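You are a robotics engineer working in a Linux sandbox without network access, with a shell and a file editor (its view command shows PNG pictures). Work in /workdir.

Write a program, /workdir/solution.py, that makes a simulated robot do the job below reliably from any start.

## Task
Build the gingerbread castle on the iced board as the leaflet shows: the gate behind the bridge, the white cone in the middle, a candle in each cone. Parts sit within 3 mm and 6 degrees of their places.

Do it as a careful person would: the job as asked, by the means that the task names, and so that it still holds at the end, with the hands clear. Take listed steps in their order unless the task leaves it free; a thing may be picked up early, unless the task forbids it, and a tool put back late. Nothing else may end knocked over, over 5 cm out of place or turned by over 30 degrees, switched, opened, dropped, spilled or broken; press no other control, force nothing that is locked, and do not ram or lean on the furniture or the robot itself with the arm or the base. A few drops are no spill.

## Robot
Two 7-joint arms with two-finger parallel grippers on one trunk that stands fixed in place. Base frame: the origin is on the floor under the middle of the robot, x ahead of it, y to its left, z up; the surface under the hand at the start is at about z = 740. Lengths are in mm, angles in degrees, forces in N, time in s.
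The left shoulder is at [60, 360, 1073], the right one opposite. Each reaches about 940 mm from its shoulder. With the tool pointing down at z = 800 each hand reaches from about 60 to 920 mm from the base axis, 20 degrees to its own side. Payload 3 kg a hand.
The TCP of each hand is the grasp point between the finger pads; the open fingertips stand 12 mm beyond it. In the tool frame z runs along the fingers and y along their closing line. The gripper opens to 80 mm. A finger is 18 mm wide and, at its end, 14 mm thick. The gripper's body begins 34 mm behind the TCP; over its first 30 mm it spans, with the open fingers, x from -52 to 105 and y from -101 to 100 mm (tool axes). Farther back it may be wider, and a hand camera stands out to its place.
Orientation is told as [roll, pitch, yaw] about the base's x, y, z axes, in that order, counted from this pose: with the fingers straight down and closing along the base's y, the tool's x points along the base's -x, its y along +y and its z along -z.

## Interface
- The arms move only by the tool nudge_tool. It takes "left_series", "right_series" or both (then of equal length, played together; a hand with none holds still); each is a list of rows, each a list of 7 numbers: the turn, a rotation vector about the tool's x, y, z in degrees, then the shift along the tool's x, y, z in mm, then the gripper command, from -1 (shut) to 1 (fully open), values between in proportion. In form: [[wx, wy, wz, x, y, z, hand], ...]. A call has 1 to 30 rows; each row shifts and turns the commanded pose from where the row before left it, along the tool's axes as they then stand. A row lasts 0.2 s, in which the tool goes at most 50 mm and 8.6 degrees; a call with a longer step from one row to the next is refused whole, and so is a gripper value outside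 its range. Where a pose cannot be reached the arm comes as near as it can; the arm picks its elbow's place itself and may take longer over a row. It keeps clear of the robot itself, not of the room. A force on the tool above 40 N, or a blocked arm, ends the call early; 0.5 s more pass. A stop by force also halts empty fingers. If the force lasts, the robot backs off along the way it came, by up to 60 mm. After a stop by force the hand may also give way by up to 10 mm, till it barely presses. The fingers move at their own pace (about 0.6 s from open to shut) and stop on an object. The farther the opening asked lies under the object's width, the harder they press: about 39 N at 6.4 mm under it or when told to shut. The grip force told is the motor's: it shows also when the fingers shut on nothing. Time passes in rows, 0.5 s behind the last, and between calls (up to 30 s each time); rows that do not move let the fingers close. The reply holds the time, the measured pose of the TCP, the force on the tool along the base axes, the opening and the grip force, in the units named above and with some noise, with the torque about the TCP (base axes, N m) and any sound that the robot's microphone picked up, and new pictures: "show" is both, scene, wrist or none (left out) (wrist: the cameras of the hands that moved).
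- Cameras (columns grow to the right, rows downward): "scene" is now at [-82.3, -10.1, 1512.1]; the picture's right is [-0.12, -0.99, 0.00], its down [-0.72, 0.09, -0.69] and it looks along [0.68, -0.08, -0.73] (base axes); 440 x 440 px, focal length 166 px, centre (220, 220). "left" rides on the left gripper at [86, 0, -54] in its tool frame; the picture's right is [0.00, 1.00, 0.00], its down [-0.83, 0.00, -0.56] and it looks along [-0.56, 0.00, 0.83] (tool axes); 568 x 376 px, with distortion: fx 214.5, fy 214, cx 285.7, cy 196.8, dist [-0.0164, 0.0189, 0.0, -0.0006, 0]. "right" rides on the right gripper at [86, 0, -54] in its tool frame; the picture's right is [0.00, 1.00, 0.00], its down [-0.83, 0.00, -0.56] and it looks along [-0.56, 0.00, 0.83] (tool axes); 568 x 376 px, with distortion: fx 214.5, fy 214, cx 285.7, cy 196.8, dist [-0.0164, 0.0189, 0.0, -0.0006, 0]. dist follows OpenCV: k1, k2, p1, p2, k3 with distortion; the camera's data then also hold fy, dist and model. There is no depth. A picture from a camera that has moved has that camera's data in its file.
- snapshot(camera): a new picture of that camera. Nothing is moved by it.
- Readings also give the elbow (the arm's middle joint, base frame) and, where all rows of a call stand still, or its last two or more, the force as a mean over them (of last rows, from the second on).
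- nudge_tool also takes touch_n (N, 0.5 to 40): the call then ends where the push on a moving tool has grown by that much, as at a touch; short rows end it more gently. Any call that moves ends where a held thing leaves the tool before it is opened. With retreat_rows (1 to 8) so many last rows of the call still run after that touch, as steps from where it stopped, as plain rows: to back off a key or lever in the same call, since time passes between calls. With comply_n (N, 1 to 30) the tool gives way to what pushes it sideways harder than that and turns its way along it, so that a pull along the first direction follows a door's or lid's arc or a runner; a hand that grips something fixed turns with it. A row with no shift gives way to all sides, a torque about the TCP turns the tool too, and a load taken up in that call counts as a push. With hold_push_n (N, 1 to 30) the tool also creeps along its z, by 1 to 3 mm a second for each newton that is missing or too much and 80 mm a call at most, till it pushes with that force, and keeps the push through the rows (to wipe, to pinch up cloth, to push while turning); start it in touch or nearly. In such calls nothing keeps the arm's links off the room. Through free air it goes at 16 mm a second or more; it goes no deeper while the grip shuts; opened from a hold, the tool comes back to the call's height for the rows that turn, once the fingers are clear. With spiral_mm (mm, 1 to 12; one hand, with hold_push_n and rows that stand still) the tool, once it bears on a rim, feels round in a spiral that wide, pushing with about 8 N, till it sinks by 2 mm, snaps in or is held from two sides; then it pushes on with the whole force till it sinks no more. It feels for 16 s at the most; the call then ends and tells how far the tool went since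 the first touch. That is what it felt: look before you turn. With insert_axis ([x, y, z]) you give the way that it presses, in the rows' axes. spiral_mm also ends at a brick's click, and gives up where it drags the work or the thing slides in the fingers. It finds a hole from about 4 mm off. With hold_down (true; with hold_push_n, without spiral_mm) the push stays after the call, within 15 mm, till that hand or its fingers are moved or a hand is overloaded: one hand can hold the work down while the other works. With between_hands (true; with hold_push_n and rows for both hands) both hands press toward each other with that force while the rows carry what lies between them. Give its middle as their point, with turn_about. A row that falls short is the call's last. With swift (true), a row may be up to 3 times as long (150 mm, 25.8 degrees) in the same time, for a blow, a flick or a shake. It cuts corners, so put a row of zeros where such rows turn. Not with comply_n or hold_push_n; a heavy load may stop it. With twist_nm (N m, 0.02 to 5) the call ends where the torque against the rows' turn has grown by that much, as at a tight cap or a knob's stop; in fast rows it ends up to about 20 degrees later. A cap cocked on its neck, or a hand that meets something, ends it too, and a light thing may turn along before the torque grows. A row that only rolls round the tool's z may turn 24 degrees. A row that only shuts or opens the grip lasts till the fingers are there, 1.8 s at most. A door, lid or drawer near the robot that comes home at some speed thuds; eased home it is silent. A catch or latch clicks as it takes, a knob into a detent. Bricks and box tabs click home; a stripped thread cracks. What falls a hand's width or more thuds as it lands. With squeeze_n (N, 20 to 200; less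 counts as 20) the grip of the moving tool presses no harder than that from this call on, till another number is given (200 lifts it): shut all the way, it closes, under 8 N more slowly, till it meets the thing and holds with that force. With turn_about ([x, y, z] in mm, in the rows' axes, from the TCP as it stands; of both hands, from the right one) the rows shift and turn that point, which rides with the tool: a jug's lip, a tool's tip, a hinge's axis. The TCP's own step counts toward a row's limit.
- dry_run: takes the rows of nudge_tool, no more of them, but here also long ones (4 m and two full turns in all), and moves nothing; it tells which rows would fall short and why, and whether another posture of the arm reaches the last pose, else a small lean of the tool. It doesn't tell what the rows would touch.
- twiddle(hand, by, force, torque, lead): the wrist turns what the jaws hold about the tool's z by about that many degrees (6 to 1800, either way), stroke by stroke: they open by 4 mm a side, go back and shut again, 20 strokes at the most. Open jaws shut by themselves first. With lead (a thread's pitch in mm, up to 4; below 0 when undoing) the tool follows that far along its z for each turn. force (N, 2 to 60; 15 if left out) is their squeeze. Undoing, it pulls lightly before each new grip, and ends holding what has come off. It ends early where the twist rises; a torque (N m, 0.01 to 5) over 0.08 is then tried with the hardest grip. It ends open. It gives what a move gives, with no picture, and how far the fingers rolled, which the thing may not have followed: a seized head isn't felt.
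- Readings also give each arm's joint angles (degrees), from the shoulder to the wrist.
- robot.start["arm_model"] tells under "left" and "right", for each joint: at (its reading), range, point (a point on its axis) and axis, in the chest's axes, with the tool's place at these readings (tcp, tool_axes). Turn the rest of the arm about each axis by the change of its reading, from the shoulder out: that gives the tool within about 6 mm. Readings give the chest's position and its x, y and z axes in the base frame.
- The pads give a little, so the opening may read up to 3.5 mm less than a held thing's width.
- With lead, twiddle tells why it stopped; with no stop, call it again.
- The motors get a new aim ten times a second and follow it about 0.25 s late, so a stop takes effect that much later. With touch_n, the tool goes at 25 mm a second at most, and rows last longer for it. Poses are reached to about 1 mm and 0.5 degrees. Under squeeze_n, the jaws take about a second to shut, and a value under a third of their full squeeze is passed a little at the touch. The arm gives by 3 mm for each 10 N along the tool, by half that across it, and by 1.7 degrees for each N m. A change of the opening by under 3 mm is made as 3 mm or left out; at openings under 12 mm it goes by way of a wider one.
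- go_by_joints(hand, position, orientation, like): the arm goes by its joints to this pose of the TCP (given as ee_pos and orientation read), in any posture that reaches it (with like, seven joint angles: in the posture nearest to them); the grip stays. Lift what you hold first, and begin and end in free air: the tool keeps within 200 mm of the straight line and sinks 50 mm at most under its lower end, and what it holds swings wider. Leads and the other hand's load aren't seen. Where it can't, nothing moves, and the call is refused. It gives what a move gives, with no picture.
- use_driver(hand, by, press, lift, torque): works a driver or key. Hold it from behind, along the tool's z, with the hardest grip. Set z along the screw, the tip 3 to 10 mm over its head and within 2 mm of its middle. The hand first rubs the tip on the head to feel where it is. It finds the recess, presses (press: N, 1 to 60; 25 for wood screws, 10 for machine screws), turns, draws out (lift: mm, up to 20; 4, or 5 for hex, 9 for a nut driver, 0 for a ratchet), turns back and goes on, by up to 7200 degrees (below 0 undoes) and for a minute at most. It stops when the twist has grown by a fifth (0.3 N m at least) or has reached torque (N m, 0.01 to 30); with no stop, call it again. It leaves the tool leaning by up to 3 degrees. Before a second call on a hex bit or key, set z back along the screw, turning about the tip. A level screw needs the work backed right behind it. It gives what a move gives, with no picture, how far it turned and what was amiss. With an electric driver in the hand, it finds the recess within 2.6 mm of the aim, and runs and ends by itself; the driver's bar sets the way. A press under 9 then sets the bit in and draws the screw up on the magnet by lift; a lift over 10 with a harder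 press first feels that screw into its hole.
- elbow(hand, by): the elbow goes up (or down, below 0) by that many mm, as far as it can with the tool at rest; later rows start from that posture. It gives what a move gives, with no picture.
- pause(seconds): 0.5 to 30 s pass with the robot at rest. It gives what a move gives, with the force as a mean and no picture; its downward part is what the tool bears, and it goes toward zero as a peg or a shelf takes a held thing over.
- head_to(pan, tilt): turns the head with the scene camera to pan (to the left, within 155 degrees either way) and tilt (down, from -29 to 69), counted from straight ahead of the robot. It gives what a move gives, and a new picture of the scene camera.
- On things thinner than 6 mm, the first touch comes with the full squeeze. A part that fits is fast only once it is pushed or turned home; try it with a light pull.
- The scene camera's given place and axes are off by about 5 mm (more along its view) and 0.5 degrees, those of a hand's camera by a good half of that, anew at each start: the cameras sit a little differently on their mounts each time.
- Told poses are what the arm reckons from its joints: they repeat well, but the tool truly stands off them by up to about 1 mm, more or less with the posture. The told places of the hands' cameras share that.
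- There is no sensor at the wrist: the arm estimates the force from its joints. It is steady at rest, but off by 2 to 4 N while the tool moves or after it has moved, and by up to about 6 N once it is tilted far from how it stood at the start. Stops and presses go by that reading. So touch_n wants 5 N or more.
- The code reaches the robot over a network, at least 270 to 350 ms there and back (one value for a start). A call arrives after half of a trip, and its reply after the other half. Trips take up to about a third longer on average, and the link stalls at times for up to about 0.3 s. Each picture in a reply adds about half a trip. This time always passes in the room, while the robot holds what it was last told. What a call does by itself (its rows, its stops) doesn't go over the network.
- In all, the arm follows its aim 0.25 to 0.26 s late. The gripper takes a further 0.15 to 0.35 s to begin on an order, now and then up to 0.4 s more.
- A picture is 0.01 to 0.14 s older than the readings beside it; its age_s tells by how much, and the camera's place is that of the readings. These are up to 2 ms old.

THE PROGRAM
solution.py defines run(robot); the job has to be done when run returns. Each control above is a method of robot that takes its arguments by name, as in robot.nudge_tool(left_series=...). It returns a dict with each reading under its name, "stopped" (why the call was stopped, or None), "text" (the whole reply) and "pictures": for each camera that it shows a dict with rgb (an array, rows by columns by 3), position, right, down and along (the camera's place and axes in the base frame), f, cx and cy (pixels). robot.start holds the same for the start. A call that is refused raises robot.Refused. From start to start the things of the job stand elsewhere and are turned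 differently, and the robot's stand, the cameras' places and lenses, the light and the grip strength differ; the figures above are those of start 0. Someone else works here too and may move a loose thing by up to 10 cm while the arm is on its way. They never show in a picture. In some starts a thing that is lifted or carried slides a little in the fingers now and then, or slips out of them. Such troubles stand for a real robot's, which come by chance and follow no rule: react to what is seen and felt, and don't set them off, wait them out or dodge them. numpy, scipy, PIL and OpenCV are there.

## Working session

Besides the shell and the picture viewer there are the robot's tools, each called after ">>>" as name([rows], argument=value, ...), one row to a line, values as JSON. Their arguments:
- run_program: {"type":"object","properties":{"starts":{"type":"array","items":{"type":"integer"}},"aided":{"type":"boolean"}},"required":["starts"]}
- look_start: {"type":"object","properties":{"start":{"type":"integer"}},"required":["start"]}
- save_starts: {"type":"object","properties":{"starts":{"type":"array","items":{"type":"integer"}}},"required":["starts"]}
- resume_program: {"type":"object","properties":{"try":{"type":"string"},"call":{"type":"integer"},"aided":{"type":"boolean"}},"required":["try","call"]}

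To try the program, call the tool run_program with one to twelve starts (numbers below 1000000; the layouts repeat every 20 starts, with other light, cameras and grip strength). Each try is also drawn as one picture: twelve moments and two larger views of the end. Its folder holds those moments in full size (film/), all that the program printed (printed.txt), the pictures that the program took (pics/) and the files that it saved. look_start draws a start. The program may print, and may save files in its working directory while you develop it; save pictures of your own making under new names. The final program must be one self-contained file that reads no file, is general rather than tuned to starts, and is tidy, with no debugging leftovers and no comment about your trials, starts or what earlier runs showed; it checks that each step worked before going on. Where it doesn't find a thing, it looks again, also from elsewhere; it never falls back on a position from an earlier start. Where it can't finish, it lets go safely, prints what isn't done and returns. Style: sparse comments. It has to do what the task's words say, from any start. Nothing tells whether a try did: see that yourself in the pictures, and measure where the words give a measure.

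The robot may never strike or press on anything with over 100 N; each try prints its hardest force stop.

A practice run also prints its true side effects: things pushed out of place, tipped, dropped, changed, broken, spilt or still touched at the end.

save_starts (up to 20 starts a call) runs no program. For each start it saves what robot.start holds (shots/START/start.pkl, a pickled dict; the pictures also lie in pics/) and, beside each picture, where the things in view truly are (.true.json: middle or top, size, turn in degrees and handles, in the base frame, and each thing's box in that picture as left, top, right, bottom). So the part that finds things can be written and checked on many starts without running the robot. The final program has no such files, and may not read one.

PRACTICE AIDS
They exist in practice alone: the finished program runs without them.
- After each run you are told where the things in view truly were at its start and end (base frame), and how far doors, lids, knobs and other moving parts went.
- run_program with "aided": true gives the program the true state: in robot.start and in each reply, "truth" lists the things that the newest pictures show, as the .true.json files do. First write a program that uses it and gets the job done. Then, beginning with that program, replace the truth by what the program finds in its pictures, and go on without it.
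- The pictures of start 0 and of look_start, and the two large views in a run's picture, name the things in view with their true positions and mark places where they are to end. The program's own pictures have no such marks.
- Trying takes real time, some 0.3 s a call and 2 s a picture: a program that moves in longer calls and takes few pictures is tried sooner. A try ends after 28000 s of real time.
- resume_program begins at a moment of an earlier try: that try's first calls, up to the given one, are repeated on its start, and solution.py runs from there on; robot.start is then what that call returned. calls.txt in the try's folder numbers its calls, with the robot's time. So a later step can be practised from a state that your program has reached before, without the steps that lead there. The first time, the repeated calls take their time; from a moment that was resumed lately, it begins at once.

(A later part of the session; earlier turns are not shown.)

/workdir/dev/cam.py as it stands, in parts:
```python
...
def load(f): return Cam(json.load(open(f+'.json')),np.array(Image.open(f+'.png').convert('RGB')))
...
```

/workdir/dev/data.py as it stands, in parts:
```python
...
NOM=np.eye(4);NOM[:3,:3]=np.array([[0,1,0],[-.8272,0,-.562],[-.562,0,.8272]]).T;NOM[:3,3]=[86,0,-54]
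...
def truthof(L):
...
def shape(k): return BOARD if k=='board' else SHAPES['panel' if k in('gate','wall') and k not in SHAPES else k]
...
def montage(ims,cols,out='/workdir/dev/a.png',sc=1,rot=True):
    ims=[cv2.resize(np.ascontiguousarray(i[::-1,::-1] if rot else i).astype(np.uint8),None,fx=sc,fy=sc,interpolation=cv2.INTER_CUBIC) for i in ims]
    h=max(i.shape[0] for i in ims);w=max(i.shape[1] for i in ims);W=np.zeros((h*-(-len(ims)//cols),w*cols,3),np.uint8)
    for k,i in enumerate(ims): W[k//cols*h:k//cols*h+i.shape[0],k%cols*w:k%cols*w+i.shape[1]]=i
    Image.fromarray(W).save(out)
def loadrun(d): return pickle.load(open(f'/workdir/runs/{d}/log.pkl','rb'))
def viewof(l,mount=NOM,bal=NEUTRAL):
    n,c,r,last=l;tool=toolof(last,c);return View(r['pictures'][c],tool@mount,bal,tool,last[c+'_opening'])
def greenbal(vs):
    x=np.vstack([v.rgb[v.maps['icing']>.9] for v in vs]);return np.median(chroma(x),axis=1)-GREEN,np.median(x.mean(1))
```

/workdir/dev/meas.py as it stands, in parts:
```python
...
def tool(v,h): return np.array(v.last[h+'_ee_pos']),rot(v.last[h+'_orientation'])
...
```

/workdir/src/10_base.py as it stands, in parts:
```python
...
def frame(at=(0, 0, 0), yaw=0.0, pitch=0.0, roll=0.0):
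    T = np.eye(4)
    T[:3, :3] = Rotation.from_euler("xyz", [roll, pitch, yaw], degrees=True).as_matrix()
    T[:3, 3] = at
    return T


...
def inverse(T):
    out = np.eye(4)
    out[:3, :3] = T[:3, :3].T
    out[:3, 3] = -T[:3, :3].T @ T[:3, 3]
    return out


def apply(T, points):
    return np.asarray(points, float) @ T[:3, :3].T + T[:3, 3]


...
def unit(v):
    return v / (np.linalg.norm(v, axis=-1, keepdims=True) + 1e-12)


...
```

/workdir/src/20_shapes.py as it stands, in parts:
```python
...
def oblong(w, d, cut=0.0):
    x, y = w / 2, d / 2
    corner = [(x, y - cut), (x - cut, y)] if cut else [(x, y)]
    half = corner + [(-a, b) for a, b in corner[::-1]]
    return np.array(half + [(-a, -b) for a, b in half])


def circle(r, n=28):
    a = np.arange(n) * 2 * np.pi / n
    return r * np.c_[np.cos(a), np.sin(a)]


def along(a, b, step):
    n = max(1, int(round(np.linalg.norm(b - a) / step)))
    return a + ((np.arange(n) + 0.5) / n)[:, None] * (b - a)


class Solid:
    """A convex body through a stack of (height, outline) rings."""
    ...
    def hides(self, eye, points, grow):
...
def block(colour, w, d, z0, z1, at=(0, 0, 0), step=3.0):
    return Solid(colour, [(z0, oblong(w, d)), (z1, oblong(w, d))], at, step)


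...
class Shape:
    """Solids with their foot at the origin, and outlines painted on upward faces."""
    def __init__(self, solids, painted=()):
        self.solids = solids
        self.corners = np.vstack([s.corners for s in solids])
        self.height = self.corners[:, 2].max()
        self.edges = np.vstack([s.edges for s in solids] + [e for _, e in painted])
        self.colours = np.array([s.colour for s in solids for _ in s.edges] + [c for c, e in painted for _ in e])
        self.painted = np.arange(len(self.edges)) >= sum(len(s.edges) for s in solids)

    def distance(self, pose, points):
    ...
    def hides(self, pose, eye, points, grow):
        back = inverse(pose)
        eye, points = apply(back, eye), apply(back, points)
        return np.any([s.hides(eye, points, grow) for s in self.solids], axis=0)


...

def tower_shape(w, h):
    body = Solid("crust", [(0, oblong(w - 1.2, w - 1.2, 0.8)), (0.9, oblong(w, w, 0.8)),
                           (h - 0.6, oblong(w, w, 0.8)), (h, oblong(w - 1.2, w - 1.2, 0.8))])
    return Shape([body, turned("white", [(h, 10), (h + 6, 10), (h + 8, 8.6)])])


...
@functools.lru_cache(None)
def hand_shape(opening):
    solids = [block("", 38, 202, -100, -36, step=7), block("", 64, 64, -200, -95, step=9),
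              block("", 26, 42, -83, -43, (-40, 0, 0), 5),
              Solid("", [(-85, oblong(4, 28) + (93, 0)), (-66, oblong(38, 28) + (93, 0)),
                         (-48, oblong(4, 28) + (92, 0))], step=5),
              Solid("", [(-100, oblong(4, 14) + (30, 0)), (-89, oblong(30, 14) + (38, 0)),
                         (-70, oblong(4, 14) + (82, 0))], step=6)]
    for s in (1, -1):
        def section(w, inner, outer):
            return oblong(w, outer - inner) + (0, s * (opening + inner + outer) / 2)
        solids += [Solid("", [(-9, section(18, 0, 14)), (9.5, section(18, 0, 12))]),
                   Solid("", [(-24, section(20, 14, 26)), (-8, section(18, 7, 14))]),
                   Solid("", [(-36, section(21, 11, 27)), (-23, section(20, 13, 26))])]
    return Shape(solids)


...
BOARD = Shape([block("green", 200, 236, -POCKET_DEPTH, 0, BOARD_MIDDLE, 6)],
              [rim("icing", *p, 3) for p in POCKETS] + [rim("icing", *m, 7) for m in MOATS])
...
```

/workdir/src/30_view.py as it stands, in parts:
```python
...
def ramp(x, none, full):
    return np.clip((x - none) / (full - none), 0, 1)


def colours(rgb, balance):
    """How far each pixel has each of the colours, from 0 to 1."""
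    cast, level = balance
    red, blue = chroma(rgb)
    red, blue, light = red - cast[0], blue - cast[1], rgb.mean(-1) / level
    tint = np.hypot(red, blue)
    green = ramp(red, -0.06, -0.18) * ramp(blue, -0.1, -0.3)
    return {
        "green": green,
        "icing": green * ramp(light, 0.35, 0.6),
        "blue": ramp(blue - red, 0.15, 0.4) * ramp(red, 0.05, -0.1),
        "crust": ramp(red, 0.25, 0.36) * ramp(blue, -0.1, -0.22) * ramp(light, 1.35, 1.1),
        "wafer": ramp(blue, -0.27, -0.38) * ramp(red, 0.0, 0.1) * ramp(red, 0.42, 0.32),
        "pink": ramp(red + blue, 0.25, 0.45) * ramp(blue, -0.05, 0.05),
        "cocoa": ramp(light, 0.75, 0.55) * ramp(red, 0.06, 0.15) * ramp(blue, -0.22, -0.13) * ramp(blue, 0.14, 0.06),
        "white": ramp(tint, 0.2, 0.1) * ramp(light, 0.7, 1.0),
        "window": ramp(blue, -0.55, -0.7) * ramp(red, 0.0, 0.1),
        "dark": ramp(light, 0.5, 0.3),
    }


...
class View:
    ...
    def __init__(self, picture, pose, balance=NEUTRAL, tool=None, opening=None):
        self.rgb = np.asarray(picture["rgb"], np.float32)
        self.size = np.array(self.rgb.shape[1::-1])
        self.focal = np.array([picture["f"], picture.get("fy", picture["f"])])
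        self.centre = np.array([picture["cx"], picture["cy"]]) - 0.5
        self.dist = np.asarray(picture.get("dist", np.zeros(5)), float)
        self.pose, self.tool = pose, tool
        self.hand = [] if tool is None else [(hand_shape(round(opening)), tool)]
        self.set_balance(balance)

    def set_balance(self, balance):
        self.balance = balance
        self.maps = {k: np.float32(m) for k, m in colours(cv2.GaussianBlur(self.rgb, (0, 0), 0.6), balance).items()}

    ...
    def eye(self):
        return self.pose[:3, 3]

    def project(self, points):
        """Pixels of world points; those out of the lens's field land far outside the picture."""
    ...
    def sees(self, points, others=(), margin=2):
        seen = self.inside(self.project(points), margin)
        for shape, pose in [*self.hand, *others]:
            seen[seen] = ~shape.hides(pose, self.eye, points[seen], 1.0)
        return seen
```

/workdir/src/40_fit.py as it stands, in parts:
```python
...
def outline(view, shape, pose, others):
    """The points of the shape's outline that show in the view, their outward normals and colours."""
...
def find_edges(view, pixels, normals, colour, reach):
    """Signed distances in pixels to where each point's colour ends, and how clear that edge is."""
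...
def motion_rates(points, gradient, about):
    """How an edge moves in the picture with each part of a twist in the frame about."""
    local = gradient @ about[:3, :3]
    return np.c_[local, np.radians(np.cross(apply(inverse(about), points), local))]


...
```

```bash
cd /workdir; python3 - <<'E'
s=open('/workdir/src/20_shapes.py').read()
old=s[s.index("def hand_shape"):s.index("    for s in (1, -1):")]
new='''def hand_shape(opening, whole=True):
    """The hand in the tool frame: the whole of it, or the part that its camera sees."""
    solids = [block("", 38, 202, -100, -36, step=7)]
    if whole:
        solids += [block("", 64, 64, -200, -95, step=9), block("", 26, 42, -83, -43, (-40, 0, 0), 5),
                   Solid("", [(-85, oblong(4, 28) + (93, 0)), (-66, oblong(38, 28) + (93, 0)),
                              (-48, oblong(4, 28) + (92, 0))], step=5),
                   Solid("", [(-100, oblong(4, 14) + (30, 0)), (-89, oblong(30, 14) + (38, 0)),
                              (-70, oblong(4, 14) + (82, 0))], step=6)]
'''
s=s.replace(old,new);open('/workdir/src/20_shapes.py','w').write(s)
s=open('/workdir/src/30_view.py').read()
s=s.replace("hand_shape(round(opening))","hand_shape(round(opening), False)");open('/workdir/src/30_view.py','w').write(s)
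E
python3 dev/t.py
```

```text
3 l [ 1.81  0.97  0.16 -0.   -0.   -0.8 ] [-0.07 -3.06  1.01  0.25 -0.17 -0.33] 0.80 972 [0.23 0.1  0.29 0.05 0.05 0.53] 0.22s
     keep -1.1 -1.3 -0.5 q0.68 | towe -0.4 -0.2 1.2 q0.67 | towe -1.2 -1.3 -0.6 q0.55 | towe -0.2 -0.9 -0.5 q0.64 | towe -0.6 -0.8 0.6 q0.66 | pink 0.0 0.6 -0.0 q0.43 | pink -0.9 -0.4 0.0 q0.33 | pink -0.6 0.3 -0.0 q0.43 | pink -0.3 -0.3 -0.0 q0.35 | whit 0.1 0.4 -0.0 q0.34 | brid -0.5 -0.5 -0.1 q0.76
3 r [ 0.3  -0.14 -0.05 -0.01 -0.   -0.04] [ 3.73 -0.44 -2.38 -0.14  0.31 -0.15] 0.83 995 [0.21 0.09 0.29 0.05 0.05 0.5 ] 0.18s
     gate 0.4 0.7 0.9 q0.60 | wall -0.7 0.7 0.4 q0.70 | wall -0.1 0.2 0.8 q0.57 | wall 0.2 -0.7 0.8 q0.61 | cand -1.9 -1.1 0.0 q0.50 | cand -1.7 -1.1 -0.0 q0.48 | cand -0.7 -1.8 -0.0 q0.47
7 l [ 0.11 -0.05  0.18 -0.01  0.   -0.59] [-0.59 -0.66 -2.95 -0.04  0.11  0.15] 0.82 987 [0.23 0.1  0.29 0.05 0.05 0.55] 0.19s
     keep 0.0 0.0 -1.3 q0.77 | towe 1.1 0.6 -0.2 q0.76 | towe 0.5 -0.5 -0.7 q0.66 | towe 0.5 0.3 -1.0 q0.76 | towe -0.2 -0.3 -1.8 q0.75 | pink 0.0 1.5 -0.0 q0.54 | pink -0.8 0.8 -0.0 q0.40 | pink -0.4 1.1 0.0 q0.50 | pink -1.3 0.3 0.0 q0.43 | whit -0.8 1.1 -0.0 q0.43 | brid -0.2 -0.1 -0.8 q0.82
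7 r [ 0.88  0.3   0.06 -0.   -0.01 -0.26] [-2.32 -0.65 -0.52 -0.15  0.11  0.03] 0.78 939 [0.22 0.11 0.29 0.05 0.05 0.52] 0.17s
     gate -1.3 -1.2 0.1 q0.66 | wall -0.9 -0.1 0.1 q0.76 | wall -0.8 -1.2 0.1 q0.63 | wall -0.9 -1.2 0.1 q0.54 | cand -1.5 -1.3 0.0 q0.48 | cand -1.0 -1.5 0.0 q0.51 | cand -1.1 -1.0 -0.0 q0.53
8 l [ 0.67  0.14 -0.09  0.01  0.01 -0.63] [ 0.23 -1.   -6.77 -0.24 -0.5   0.09] 0.73 875 [0.25 0.1  0.29 0.05 0.05 0.55] 0.19s
     keep 0.4 -0.4 0.7 q0.67 | towe 1.0 -0.3 0.5 q0.65 | towe -0.6 -0.8 -0.3 q0.62 | towe 0.7 -0.1 -1.3 q0.58 | towe -0.8 -0.0 -1.9 q0.71 | pink 0.7 1.3 0.0 q0.43 | pink -1.2 0.5 -0.0 q0.34 | pink 0.1 0.8 -0.0 q0.44 | pink -0.8 0.4 -0.0 q0.39 | whit -0.4 1.0 -0.0 q0.44 | brid -0.1 0.3 -0.7 q0.77
8 r [ 0.91 -0.11 -0.05 -0.   -0.   -0.34] [ 0.5   1.49  2.33 -0.18  0.12  0.08] 0.83 1000 [0.23 0.1  0.28 0.05 0.05 0.52] 0.18s
     gate -0.8 -0.2 -0.5 q0.67 | wall -0.5 -0.4 -0.6 q0.78 | wall -0.4 -0.9 -0.3 q0.63 | wall -0.4 -0.4 -0.6 q0.67 | cand -0.5 0.3 -0.0 q0.48 | cand -0.1 0.8 -0.0 q0.45 | cand -1.4 0.6 0.0 q0.52
14 l [-0.52 -0.07  0.09 -0.   -0.    0.36] [-2.99 -0.22 -2.01  0.01  0.28 -0.38] 0.82 988 [0.25 0.12 0.29 0.05 0.05 0.42] 0.18s
     keep -0.6 0.8 -0.9 q0.66 | towe -1.7 0.3 -2.7 q0.57 | towe 0.9 0.3 0.7 q0.58 | towe -1.7 0.5 -0.1 q0.66 | towe 0.9 0.6 -2.3 q0.69 | pink -1.5 -0.9 0.0 q0.44 | pink 1.1 -0.6 0.0 q0.39 | pink -1.5 -1.3 -0.0 q0.45 | pink -0.6 -2.3 -0.0 q0.38 | whit -0.6 -0.7 -0.0 q0.42 | brid 0.0 -0.0 -1.0 q0.67
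14 r [ 0.13 -0.51 -0.01  0.    0.01 -0.09] [-0.33  0.62  0.2   0.08  0.24 -0.06] 0.80 968 [0.23 0.09 0.28 0.05 0.05 0.54] 0.18s
     gate -0.5 0.2 0.4 q0.66 | wall -0.7 0.4 0.4 q0.76 | wall -1.0 -0.3 0.3 q0.63 | wall -1.4 0.3 0.4 q0.64 | cand -1.3 1.2 -0.0 q0.48 | cand -4.2 0.3 0.0 q0.46 | cand -3.1 -0.2 -0.0 q0.51
17 l [-1.89  1.74  0.02 -0.01 -0.01  0.34] [ 1.32  0.54 -0.29 -0.11 -0.01  0.06] 0.69 832 [0.25 0.11 0.29 0.05 0.05 0.53] 0.18s
     keep -0.4 0.4 -1.4 q0.61 | towe -1.6 0.4 4.1 q0.55 | towe -0.8 0.9 -1.6 q0.56 | towe -0.1 0.9 0.4 q0.54 | towe 0.1 0.9 2.0 q0.67 | pink 0.0 1.0 -0.0 q0.41 | pink 0.6 0.9 -0.0 q0.39 | pink -0.2 1.4 -0.0 q0.36 | pink 0.5 0.6 -0.0 q0.34 | whit 0.2 0.9 0.0 q0.47 | brid 1.0 0.2 0.2 q0.67
17 r [-0.97 -1.02  0.02  0.01  0.01  0.54] [0.94 1.14 2.66 0.17 0.52 0.02] 0.79 948 [0.22 0.1  0.29 0.05 0.05 0.52] 0.18s
     gate 0.1 2.3 0.2 q0.59 | wall 0.7 1.5 0.6 q0.63 | wall 0.3 2.8 0.1 q0.54 | wall -0.4 2.5 0.4 q0.49 | cand -2.6 0.8 0.0 q0.51 | cand -1.0 1.5 -0.0 q0.46 | cand 0.1 1.2 0.0 q0.47
19 l [-0.5  -0.22  0.04 -0.   -0.   -0.24] [-2.17 -0.03  2.25 -0.05 -0.19  0.28] 0.77 935 [0.22 0.1  0.29 0.05 0.05 0.53] 0.17s
     keep -0.2 -0.2 0.1 q0.72 | towe -0.3 -0.2 1.5 q0.67 | towe -0.3 -0.6 -0.6 q0.65 | towe -0.1 0.6 -0.2 q0.57 | towe -0.2 0.1 0.9 q0.71 | pink 0.1 0.8 0.0 q0.36 | pink -1.2 -0.7 -0.0 q0.25 | pink -0.2 1.4 0.0 q0.40 | pink -0.3 0.6 -0.0 q0.31 | whit 0.3 0.4 -0.0 q0.39 | brid -0.2 0.3 -0.2 q0.76
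19 r [ 0.92  0.38  0.09 -0.   -0.01  0.06] [-0.11  1.18 -3.3   0.11  0.15  0.48] 0.78 940 [0.25 0.11 0.29 0.05 0.05 0.53] 0.17s
     gate -0.1 -0.3 -0.4 q0.67 | wall 0.1 -0.7 -0.1 q0.72 | wall -1.0 -0.0 -0.1 q0.67 | wall -0.8 0.1 0.0 q0.53 | cand -1.8 0.2 0.0 q0.49 | cand -1.4 0.2 -0.0 q0.54 | cand -1.4 0.3 0.0 q0.53
```

View /workdir/dev/a.png

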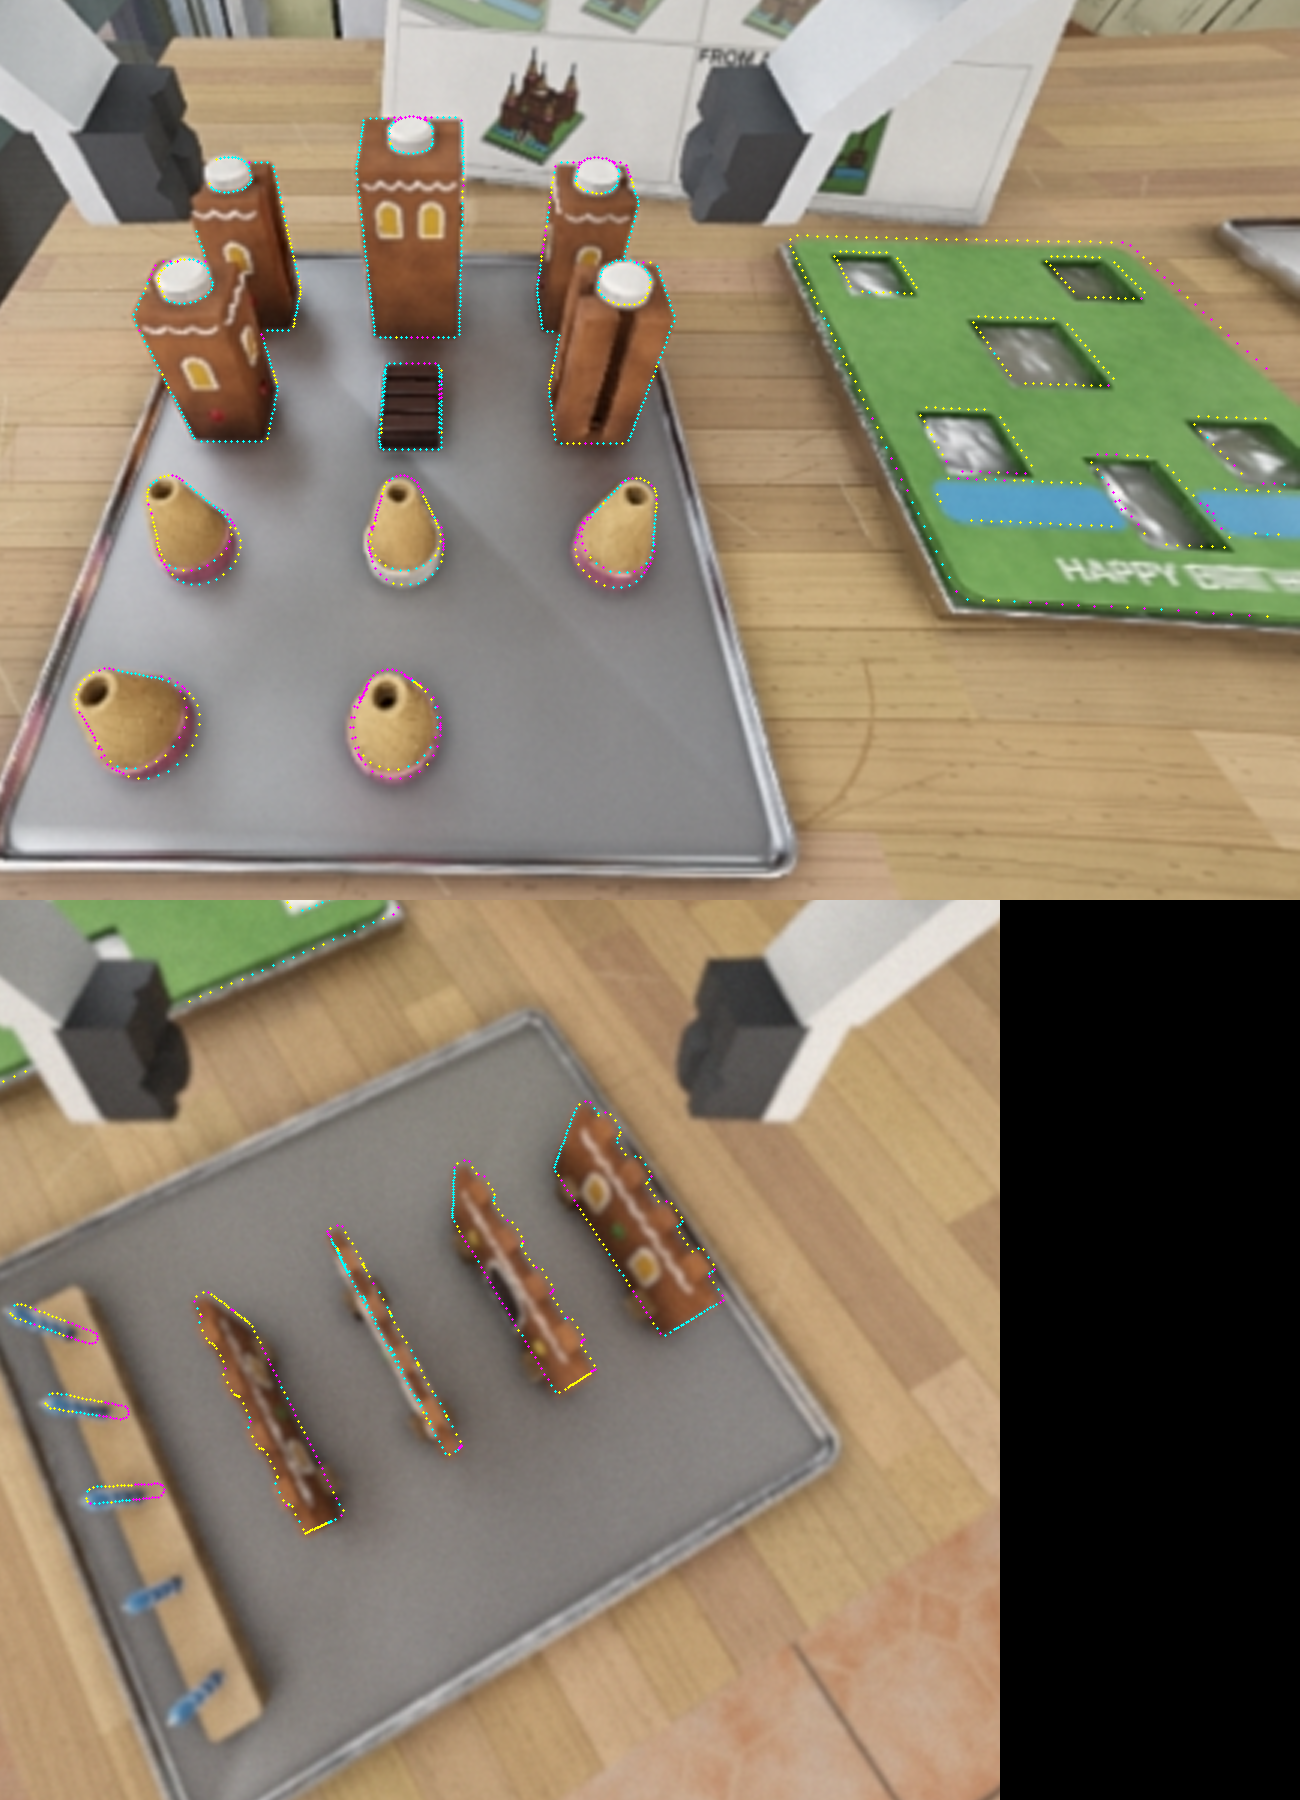

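```bash
cd /workdir; cat > dev/t2.py <<'E'
exec(open('/workdir/dev/data.py').read())
L=loadrun('005_start0');L2=loadrun('006_start7');L3=loadrun('006_start14')
ims=[]
for l,c in ((L[8],(330,230,470,376)),(L[28],(215,230,355,376)),(L2[6],(330,230,470,376)),(L3[1],(330,230,470,376))):
    v=viewof(l);ims.append(v.rgb[c[1]:c[3],c[0]:c[2]]);print(l[3][l[1]+'_opening'])
montage(ims,2,sc=5)
print(np.load('dev/cal_tcp.npy'))
E
python3 dev/t2.py
```

```text
55.1
5.9
79.9
80.0
[ 6.12069697e+02 -8.50163111e+01 -8.54863241e+01 -4.67039316e-01
  1.30086831e+00 -1.10792892e+01  7.18470934e-01  1.93601284e-01
 -3.29546334e-01  4.32074973e-01  8.62978815e-01 -1.64639540e+00
  5.22222215e-01 -4.03933839e-02 -2.25247480e-01  6.27309252e+01
  1.80000000e+01  3.78435729e+01  5.00865810e+01  3.18069118e+01
  4.60911753e+01 -7.40875220e+01  5.58630675e+01 -7.87680239e+01
  7.55203769e+01  2.17230695e+01]
```

View /workdir/dev/a.png

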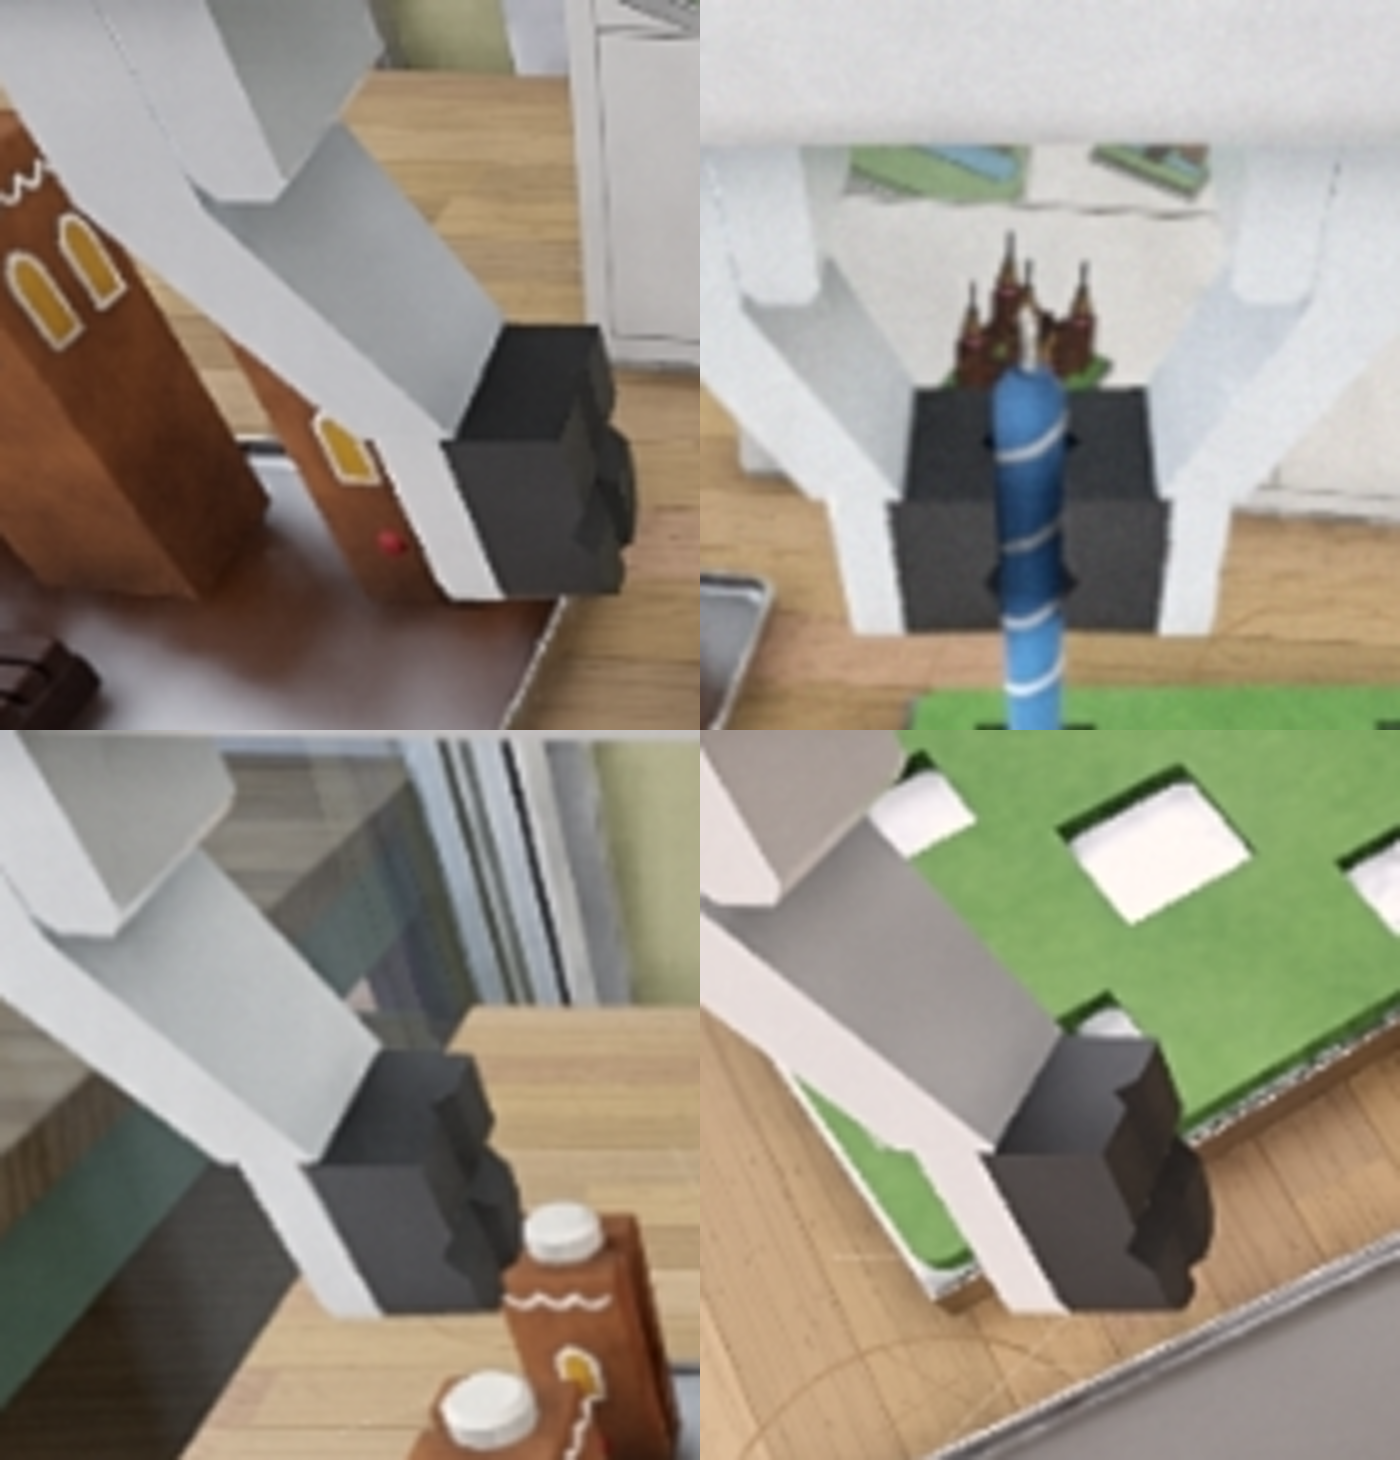

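```bash
cd /workdir; python3 - <<'E'
s=open('/workdir/src/20_shapes.py').read()
s=s.replace('''def tower_shape(w, h):''','''def pad_shape(opening):
    """The borders of the dark finger pads in the tool frame."""
    edges = []
    for s in (1, -1):
        for a, b, face, out in (((9, 9.6, -7), (9, 9.6, 7), (1, 0, 0), (0, 1, 0)),
                                ((-7, 9.6, -9), (7, 9.6, -9), (0, 0, -1), (0, 1, 0)),
                                ((9, 2, 9), (9, 8, 9), (1, 0, 0), (0, 0, 1)),
                                ((-9, 2, -9), (-9, 8, -9), (0, 0, -1), (-1, 0, 0))):
            a, b = (np.array([a, b]) + (0, opening / 2, 0)) * (1, s, 1)
            edges += [(p, unit(b - a), face, np.multiply(out, (1, s, 1))) for p in along(a, b, 1.0)]
    return Shape([], [("pad", np.array(edges))])


def tower_shape(w, h):''')
s=s.replace('''        self.corners = np.vstack([s.corners for s in solids])
        self.height = self.corners[:, 2].max()
        self.edges = np.vstack([s.edges for s in solids] + [e for _, e in painted])
''','''        self.edges = np.vstack([s.edges for s in solids] + [e for _, e in painted])
        self.corners = np.vstack([s.corners for s in solids] or [self.edges[:, 0]])
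        self.height = self.corners[:, 2].max()
''')
s=s.replace('''        return np.any([s.hides(eye, points, grow) for s in self.solids], axis=0)''','''        return np.any([np.zeros(len(points), bool)] + [s.hides(eye, points, grow) for s in self.solids], axis=0)''')
open('/workdir/src/20_shapes.py','w').write(s)
s=open('/workdir/src/30_view.py').read()
s=s.replace('''        "dark": ramp(light, 0.5, 0.3),''','''        "pad": ramp(light, 0.95, 0.6) * ramp(tint, 0.3, 0.2),''')
s=s.replace("self.pose, self.tool = pose, tool","self.pose, self.tool, self.opening = pose, tool, opening")
open('/workdir/src/30_view.py','w').write(s)
E
cat >> dev/data.py <<'E'
np.set_printoptions(precision=2,suppress=True,linewidth=200)
def draw(v,items,S=3):
    im=cv2.resize(v.rgb.astype(np.uint8),None,fx=S,fy=S,interpolation=cv2.INTER_CUBIC)
    for i,(sh,P) in enumerate(items):
        p,n,c,s=outline(v,sh,P,[o for j,o in enumerate(items) if j!=i]);px=v.project(p);g,cl=find_edges(v,px,n,c,2)
        for q,gg,cc in zip(px,g,cl): cv2.circle(im,tuple(((q+.5)*S-.5).round().astype(int)),1,(0,255,255) if cc>.3 and abs(gg)<.7 else (255,255,0) if cc>.3 else (255,0,255),-1)
    return im
E
cat > dev/glob.py.txt <<'E'
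exec(open('/workdir/dev/data.py').read())
import scipy.sparse as sp, scipy.sparse.linalg as spl
def grad(v,p,n): 
    px=v.project(p);return np.stack([((v.project(p+e)-px)*n).sum(1)*10 for e in np.eye(3)/10],1)
names={}
def idx(k,n,s):
    if k not in names: names[k]=(sum(v[1] for v in names.values()),n,np.broadcast_to(s,n))
    return names[k][0]+np.arange(n)
rows=[]
def groups(sh):
    E=sh.edges;out=np.where(sh.painted[:,None],E[:,3],np.where(abs(E[:,2,2:3])>.5,E[:,3],E[:,2]))
    return out
for st in (3,7,8,14,17,19):
    L=loadrun(f'006_start{st}');T=truthof(L);B=[P for k,P in T if k=='board'][0]
    others=[(shape(k),P) for k,P in T if k!='board']
    for h in ('left','right'):
        vs=[viewof(l) for l in L if l[1]==h];bal=greenbal(vs[3:])
        for v in vs:v.set_balance(bal)
        f=Fit(vs[3:],BOARD,B,(20,20,.3,.05,.05,5),reaches=(10,6,4,2.5,2,2),lens_sigma=(4,4,6,.7,.7,.7))
        lens=f.lens
        for j,v in enumerate(vs):
            v.pose=v.tool@NOM@lens;ref=v.pose
            for sh,P,P0 in ((BOARD,f.pose,B),(pad_shape(v.opening),v.tool,v.tool)):
                g=Fit([v],sh,P,(3,3,3,.5,.5,.5) if sh is BOARD else (2,2,2,.01,.01,.01),others,reaches=(5,3,2)) if sh is BOARD else None
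                if sh is BOARD:
                    if g.support<60: continue
                    P=g.pose;p,n,c,s=outline(v,sh,P,others);gap,cl=find_edges(v,v.project(p),n,c,2)
                else:
                    hand=v.hand;v.hand=[];p,n,c,s=outline(v,sh,P,[]);v.hand=hand;gap,cl=find_edges(v,v.project(p),n,c,6)
                ok=cl>.4;p,n,gap=p[ok],n[ok],gap[ok];meas=v.project(p)+n*gap[:,None]
                loc=apply(inverse(P),p);ei=np.linalg.norm(loc[:,None]-sh.edges[None,:,0],axis=2).argmin(1);out=groups(sh)[ei]
                p=apply(P0,loc);gap=((meas-v.project(p))*n).sum(1);G=grad(v,p,n)
                Jl=-motion_rates(p,G,v.pose);Jb=motion_rates(p,G,P0);Jv=-motion_rates(p,G,v.tool)
                for i in range(len(p)):
                    ax=abs(out[i]).argmax()
                    if sh is BOARD:
                        o=np.round(loc[i,1-ax]/80) if sh.painted[ei[i]] else loc[i,2]
                        key=('B','xy'[ax],round(loc[i,ax],2),int(np.sign(out[i,ax])),'paint' if sh.painted[ei[i]] else round(loc[i,2]))
                        I=np.r_[idx(('lens',st,h),6,(9,9,9,2,2,2)),idx(('board',st),6,(.35,.35,.01,.001,.001,.3)),idx(('view',st,h,j),6,(.5,.5,.5,.07,.07,.07)),idx(key,1,2)]
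                        V=np.r_[Jl[i],Jb[i],Jv[i],G[i]@P0[:3,:3]@out[i]]
                    else:
                        key=('P',ax,int(round(sh.edges[ei[i],2,0])))
                        I=np.r_[idx(('lens',st,h),6,(9,9,9,2,2,2)),idx(key,1,5)];V=np.r_[Jl[i],G[i]@P0[:3,:3]@out[i]]
                    rows.append((I,V,gap[i]))
N=sum(v[1] for v in names.values());sig=np.concatenate([v[2] for v in names.values()])
A=sp.csr_matrix((np.concatenate([r[1] for r in rows]),np.concatenate([r[0] for r in rows]),np.r_[0,np.cumsum([len(r[0]) for r in rows])]),shape=(len(rows),N));b=np.array([r[2] for r in rows])
w=np.ones(len(b))
for it in range(12):
    H=(A.T@sp.diags(w)@A).toarray()+np.diag(1/sig**2);x=np.linalg.solve(H,A.T@(w*b));r=b-A@x;w=2/(1+(r/.4)**2)**2
sd=np.sqrt(np.diag(np.linalg.inv(H)))
print('med res',np.median(abs(r)))
for k,(o,n,s) in sorted(names.items(),key=lambda t:str(t[0])):
    if k[0]=='B': print(k[1],k[2],k[4],'->%.2f (%d)'%(k[2]+k[3]*x[o],A[:,o].nnz),end=' | ')
    if k[0]=='P': print('\n',k,x[o:o+n],sd[o],np.median(abs(r[A[:,o].nonzero()[0]])),end='')
print()
for k,(o,n,s) in names.items():
    if k[0] in('board',): print(k,x[o:o+n])
X=np.array([x[o:o+n] for k,(o,n,s) in names.items() if k[0]=='view']);print('view',X.mean(0),X.std(0))
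X=np.array([x[o:o+n] for k,(o,n,s) in names.items() if k[0]=='lens']);print('dlens\n',X,X.mean(0))
E
python3 dev/glob.py.txt
```

```text
med res 0.16063133005451702
x -100.0 -3 ->-99.96 (3) | x -100.0 -6 ->-101.58 (537) | x -100.0 0 ->-99.55 (1220) | x -15.75 paint ->-15.64 (274) | x -17.95 paint ->-15.92 (36) | x -24.75 paint ->-24.57 (574) | x -43.25 paint ->-42.96 (686) | x -80.75 paint ->-80.45 (690) | x -92.45 paint ->-92.16 (81) | x 100.0 -3 ->99.99 (3) | x 100.0 -6 ->99.94 (690) | x 100.0 0 ->100.08 (1014) | x 15.75 paint ->16.07 (224) | x 17.95 paint ->16.32 (43) | x 24.75 paint ->25.01 (531) | x 43.25 paint ->43.40 (721) | x 80.75 paint ->80.84 (608) | x 92.45 paint ->92.47 (86) | y -106.4 paint ->-106.08 (1316) | y -113.85 paint ->-113.82 (283) | y -140.0 -3 ->-139.47 (3) | y -140.0 -6 ->-139.65 (676) | y -140.0 0 ->-139.51 (692) | y -24.75 paint ->-24.79 (640) | y -43.25 paint ->-43.18 (586) | y -68.15 paint ->-68.01 (195) | y -80.75 paint ->-80.74 (549) | y -84.8 paint ->-84.45 (1248) | y 24.75 paint ->24.74 (435) | y 43.25 paint ->43.21 (802) | y 80.75 paint ->80.68 (585) | y 96.0 -3 ->95.94 (6) | y 96.0 -6 ->95.14 (85) | y 96.0 0 ->95.82 (1599) | 
 ('P', np.int64(0), 0) [-1.3] 0.3411854851103919 3.5380566226814225
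 ('P', np.int64(1), 1) [-0.24] 0.08696925767485146 0.08228553411775308
 ('P', np.int64(2), 1) [0.58] 0.12483411293347568 0.10523711348117326
('board', 3) [ 0.37  0.07 -0.   -0.    0.   -0.43]
('board', 7) [ 0.2   0.13 -0.    0.   -0.   -0.48]
('board', 8) [ 0.52 -0.13  0.   -0.    0.   -0.27]
('board', 14) [-0.27 -0.17 -0.   -0.   -0.   -0.15]
('board', 17) [-0.75  0.    0.   -0.    0.    0.39]
('board', 19) [-0.01  0.11 -0.   -0.   -0.    0.1 ]
view [ 0. -0.  0.  0. -0. -0.] [0.33 0.37 0.32 0.03 0.03 0.05]
dlens
 [[-0.1  -1.17  0.69 -0.25  0.22 -0.22]
 [ 1.    0.07  0.48  0.02 -0.28  0.27]
 [ 0.53  0.16  1.05  0.02 -0.18 -0.19]
 [ 1.05  0.08  0.59  0.03 -0.21  0.15]
 [-1.25 -0.26 -0.07 -0.14  0.19 -0.29]
 [-0.1   1.06  0.16  0.2   0.01 -0.05]
 [ 1.33  0.09  0.27  0.08 -0.34  0.36]
 [ 0.36 -0.6   1.6  -0.22 -0.16  0.06]
 [-0.57 -0.41 -0.87  0.04 -0.09 -0.12]
 [ 1.01  0.5   1.27  0.01 -0.4   0.18]
 [-1.35 -0.14  1.26 -0.06  0.27 -0.28]
 [-0.46 -0.57  1.22 -0.16  0.1   0.01]] [ 0.12 -0.1   0.64 -0.03 -0.07 -0.01]
```

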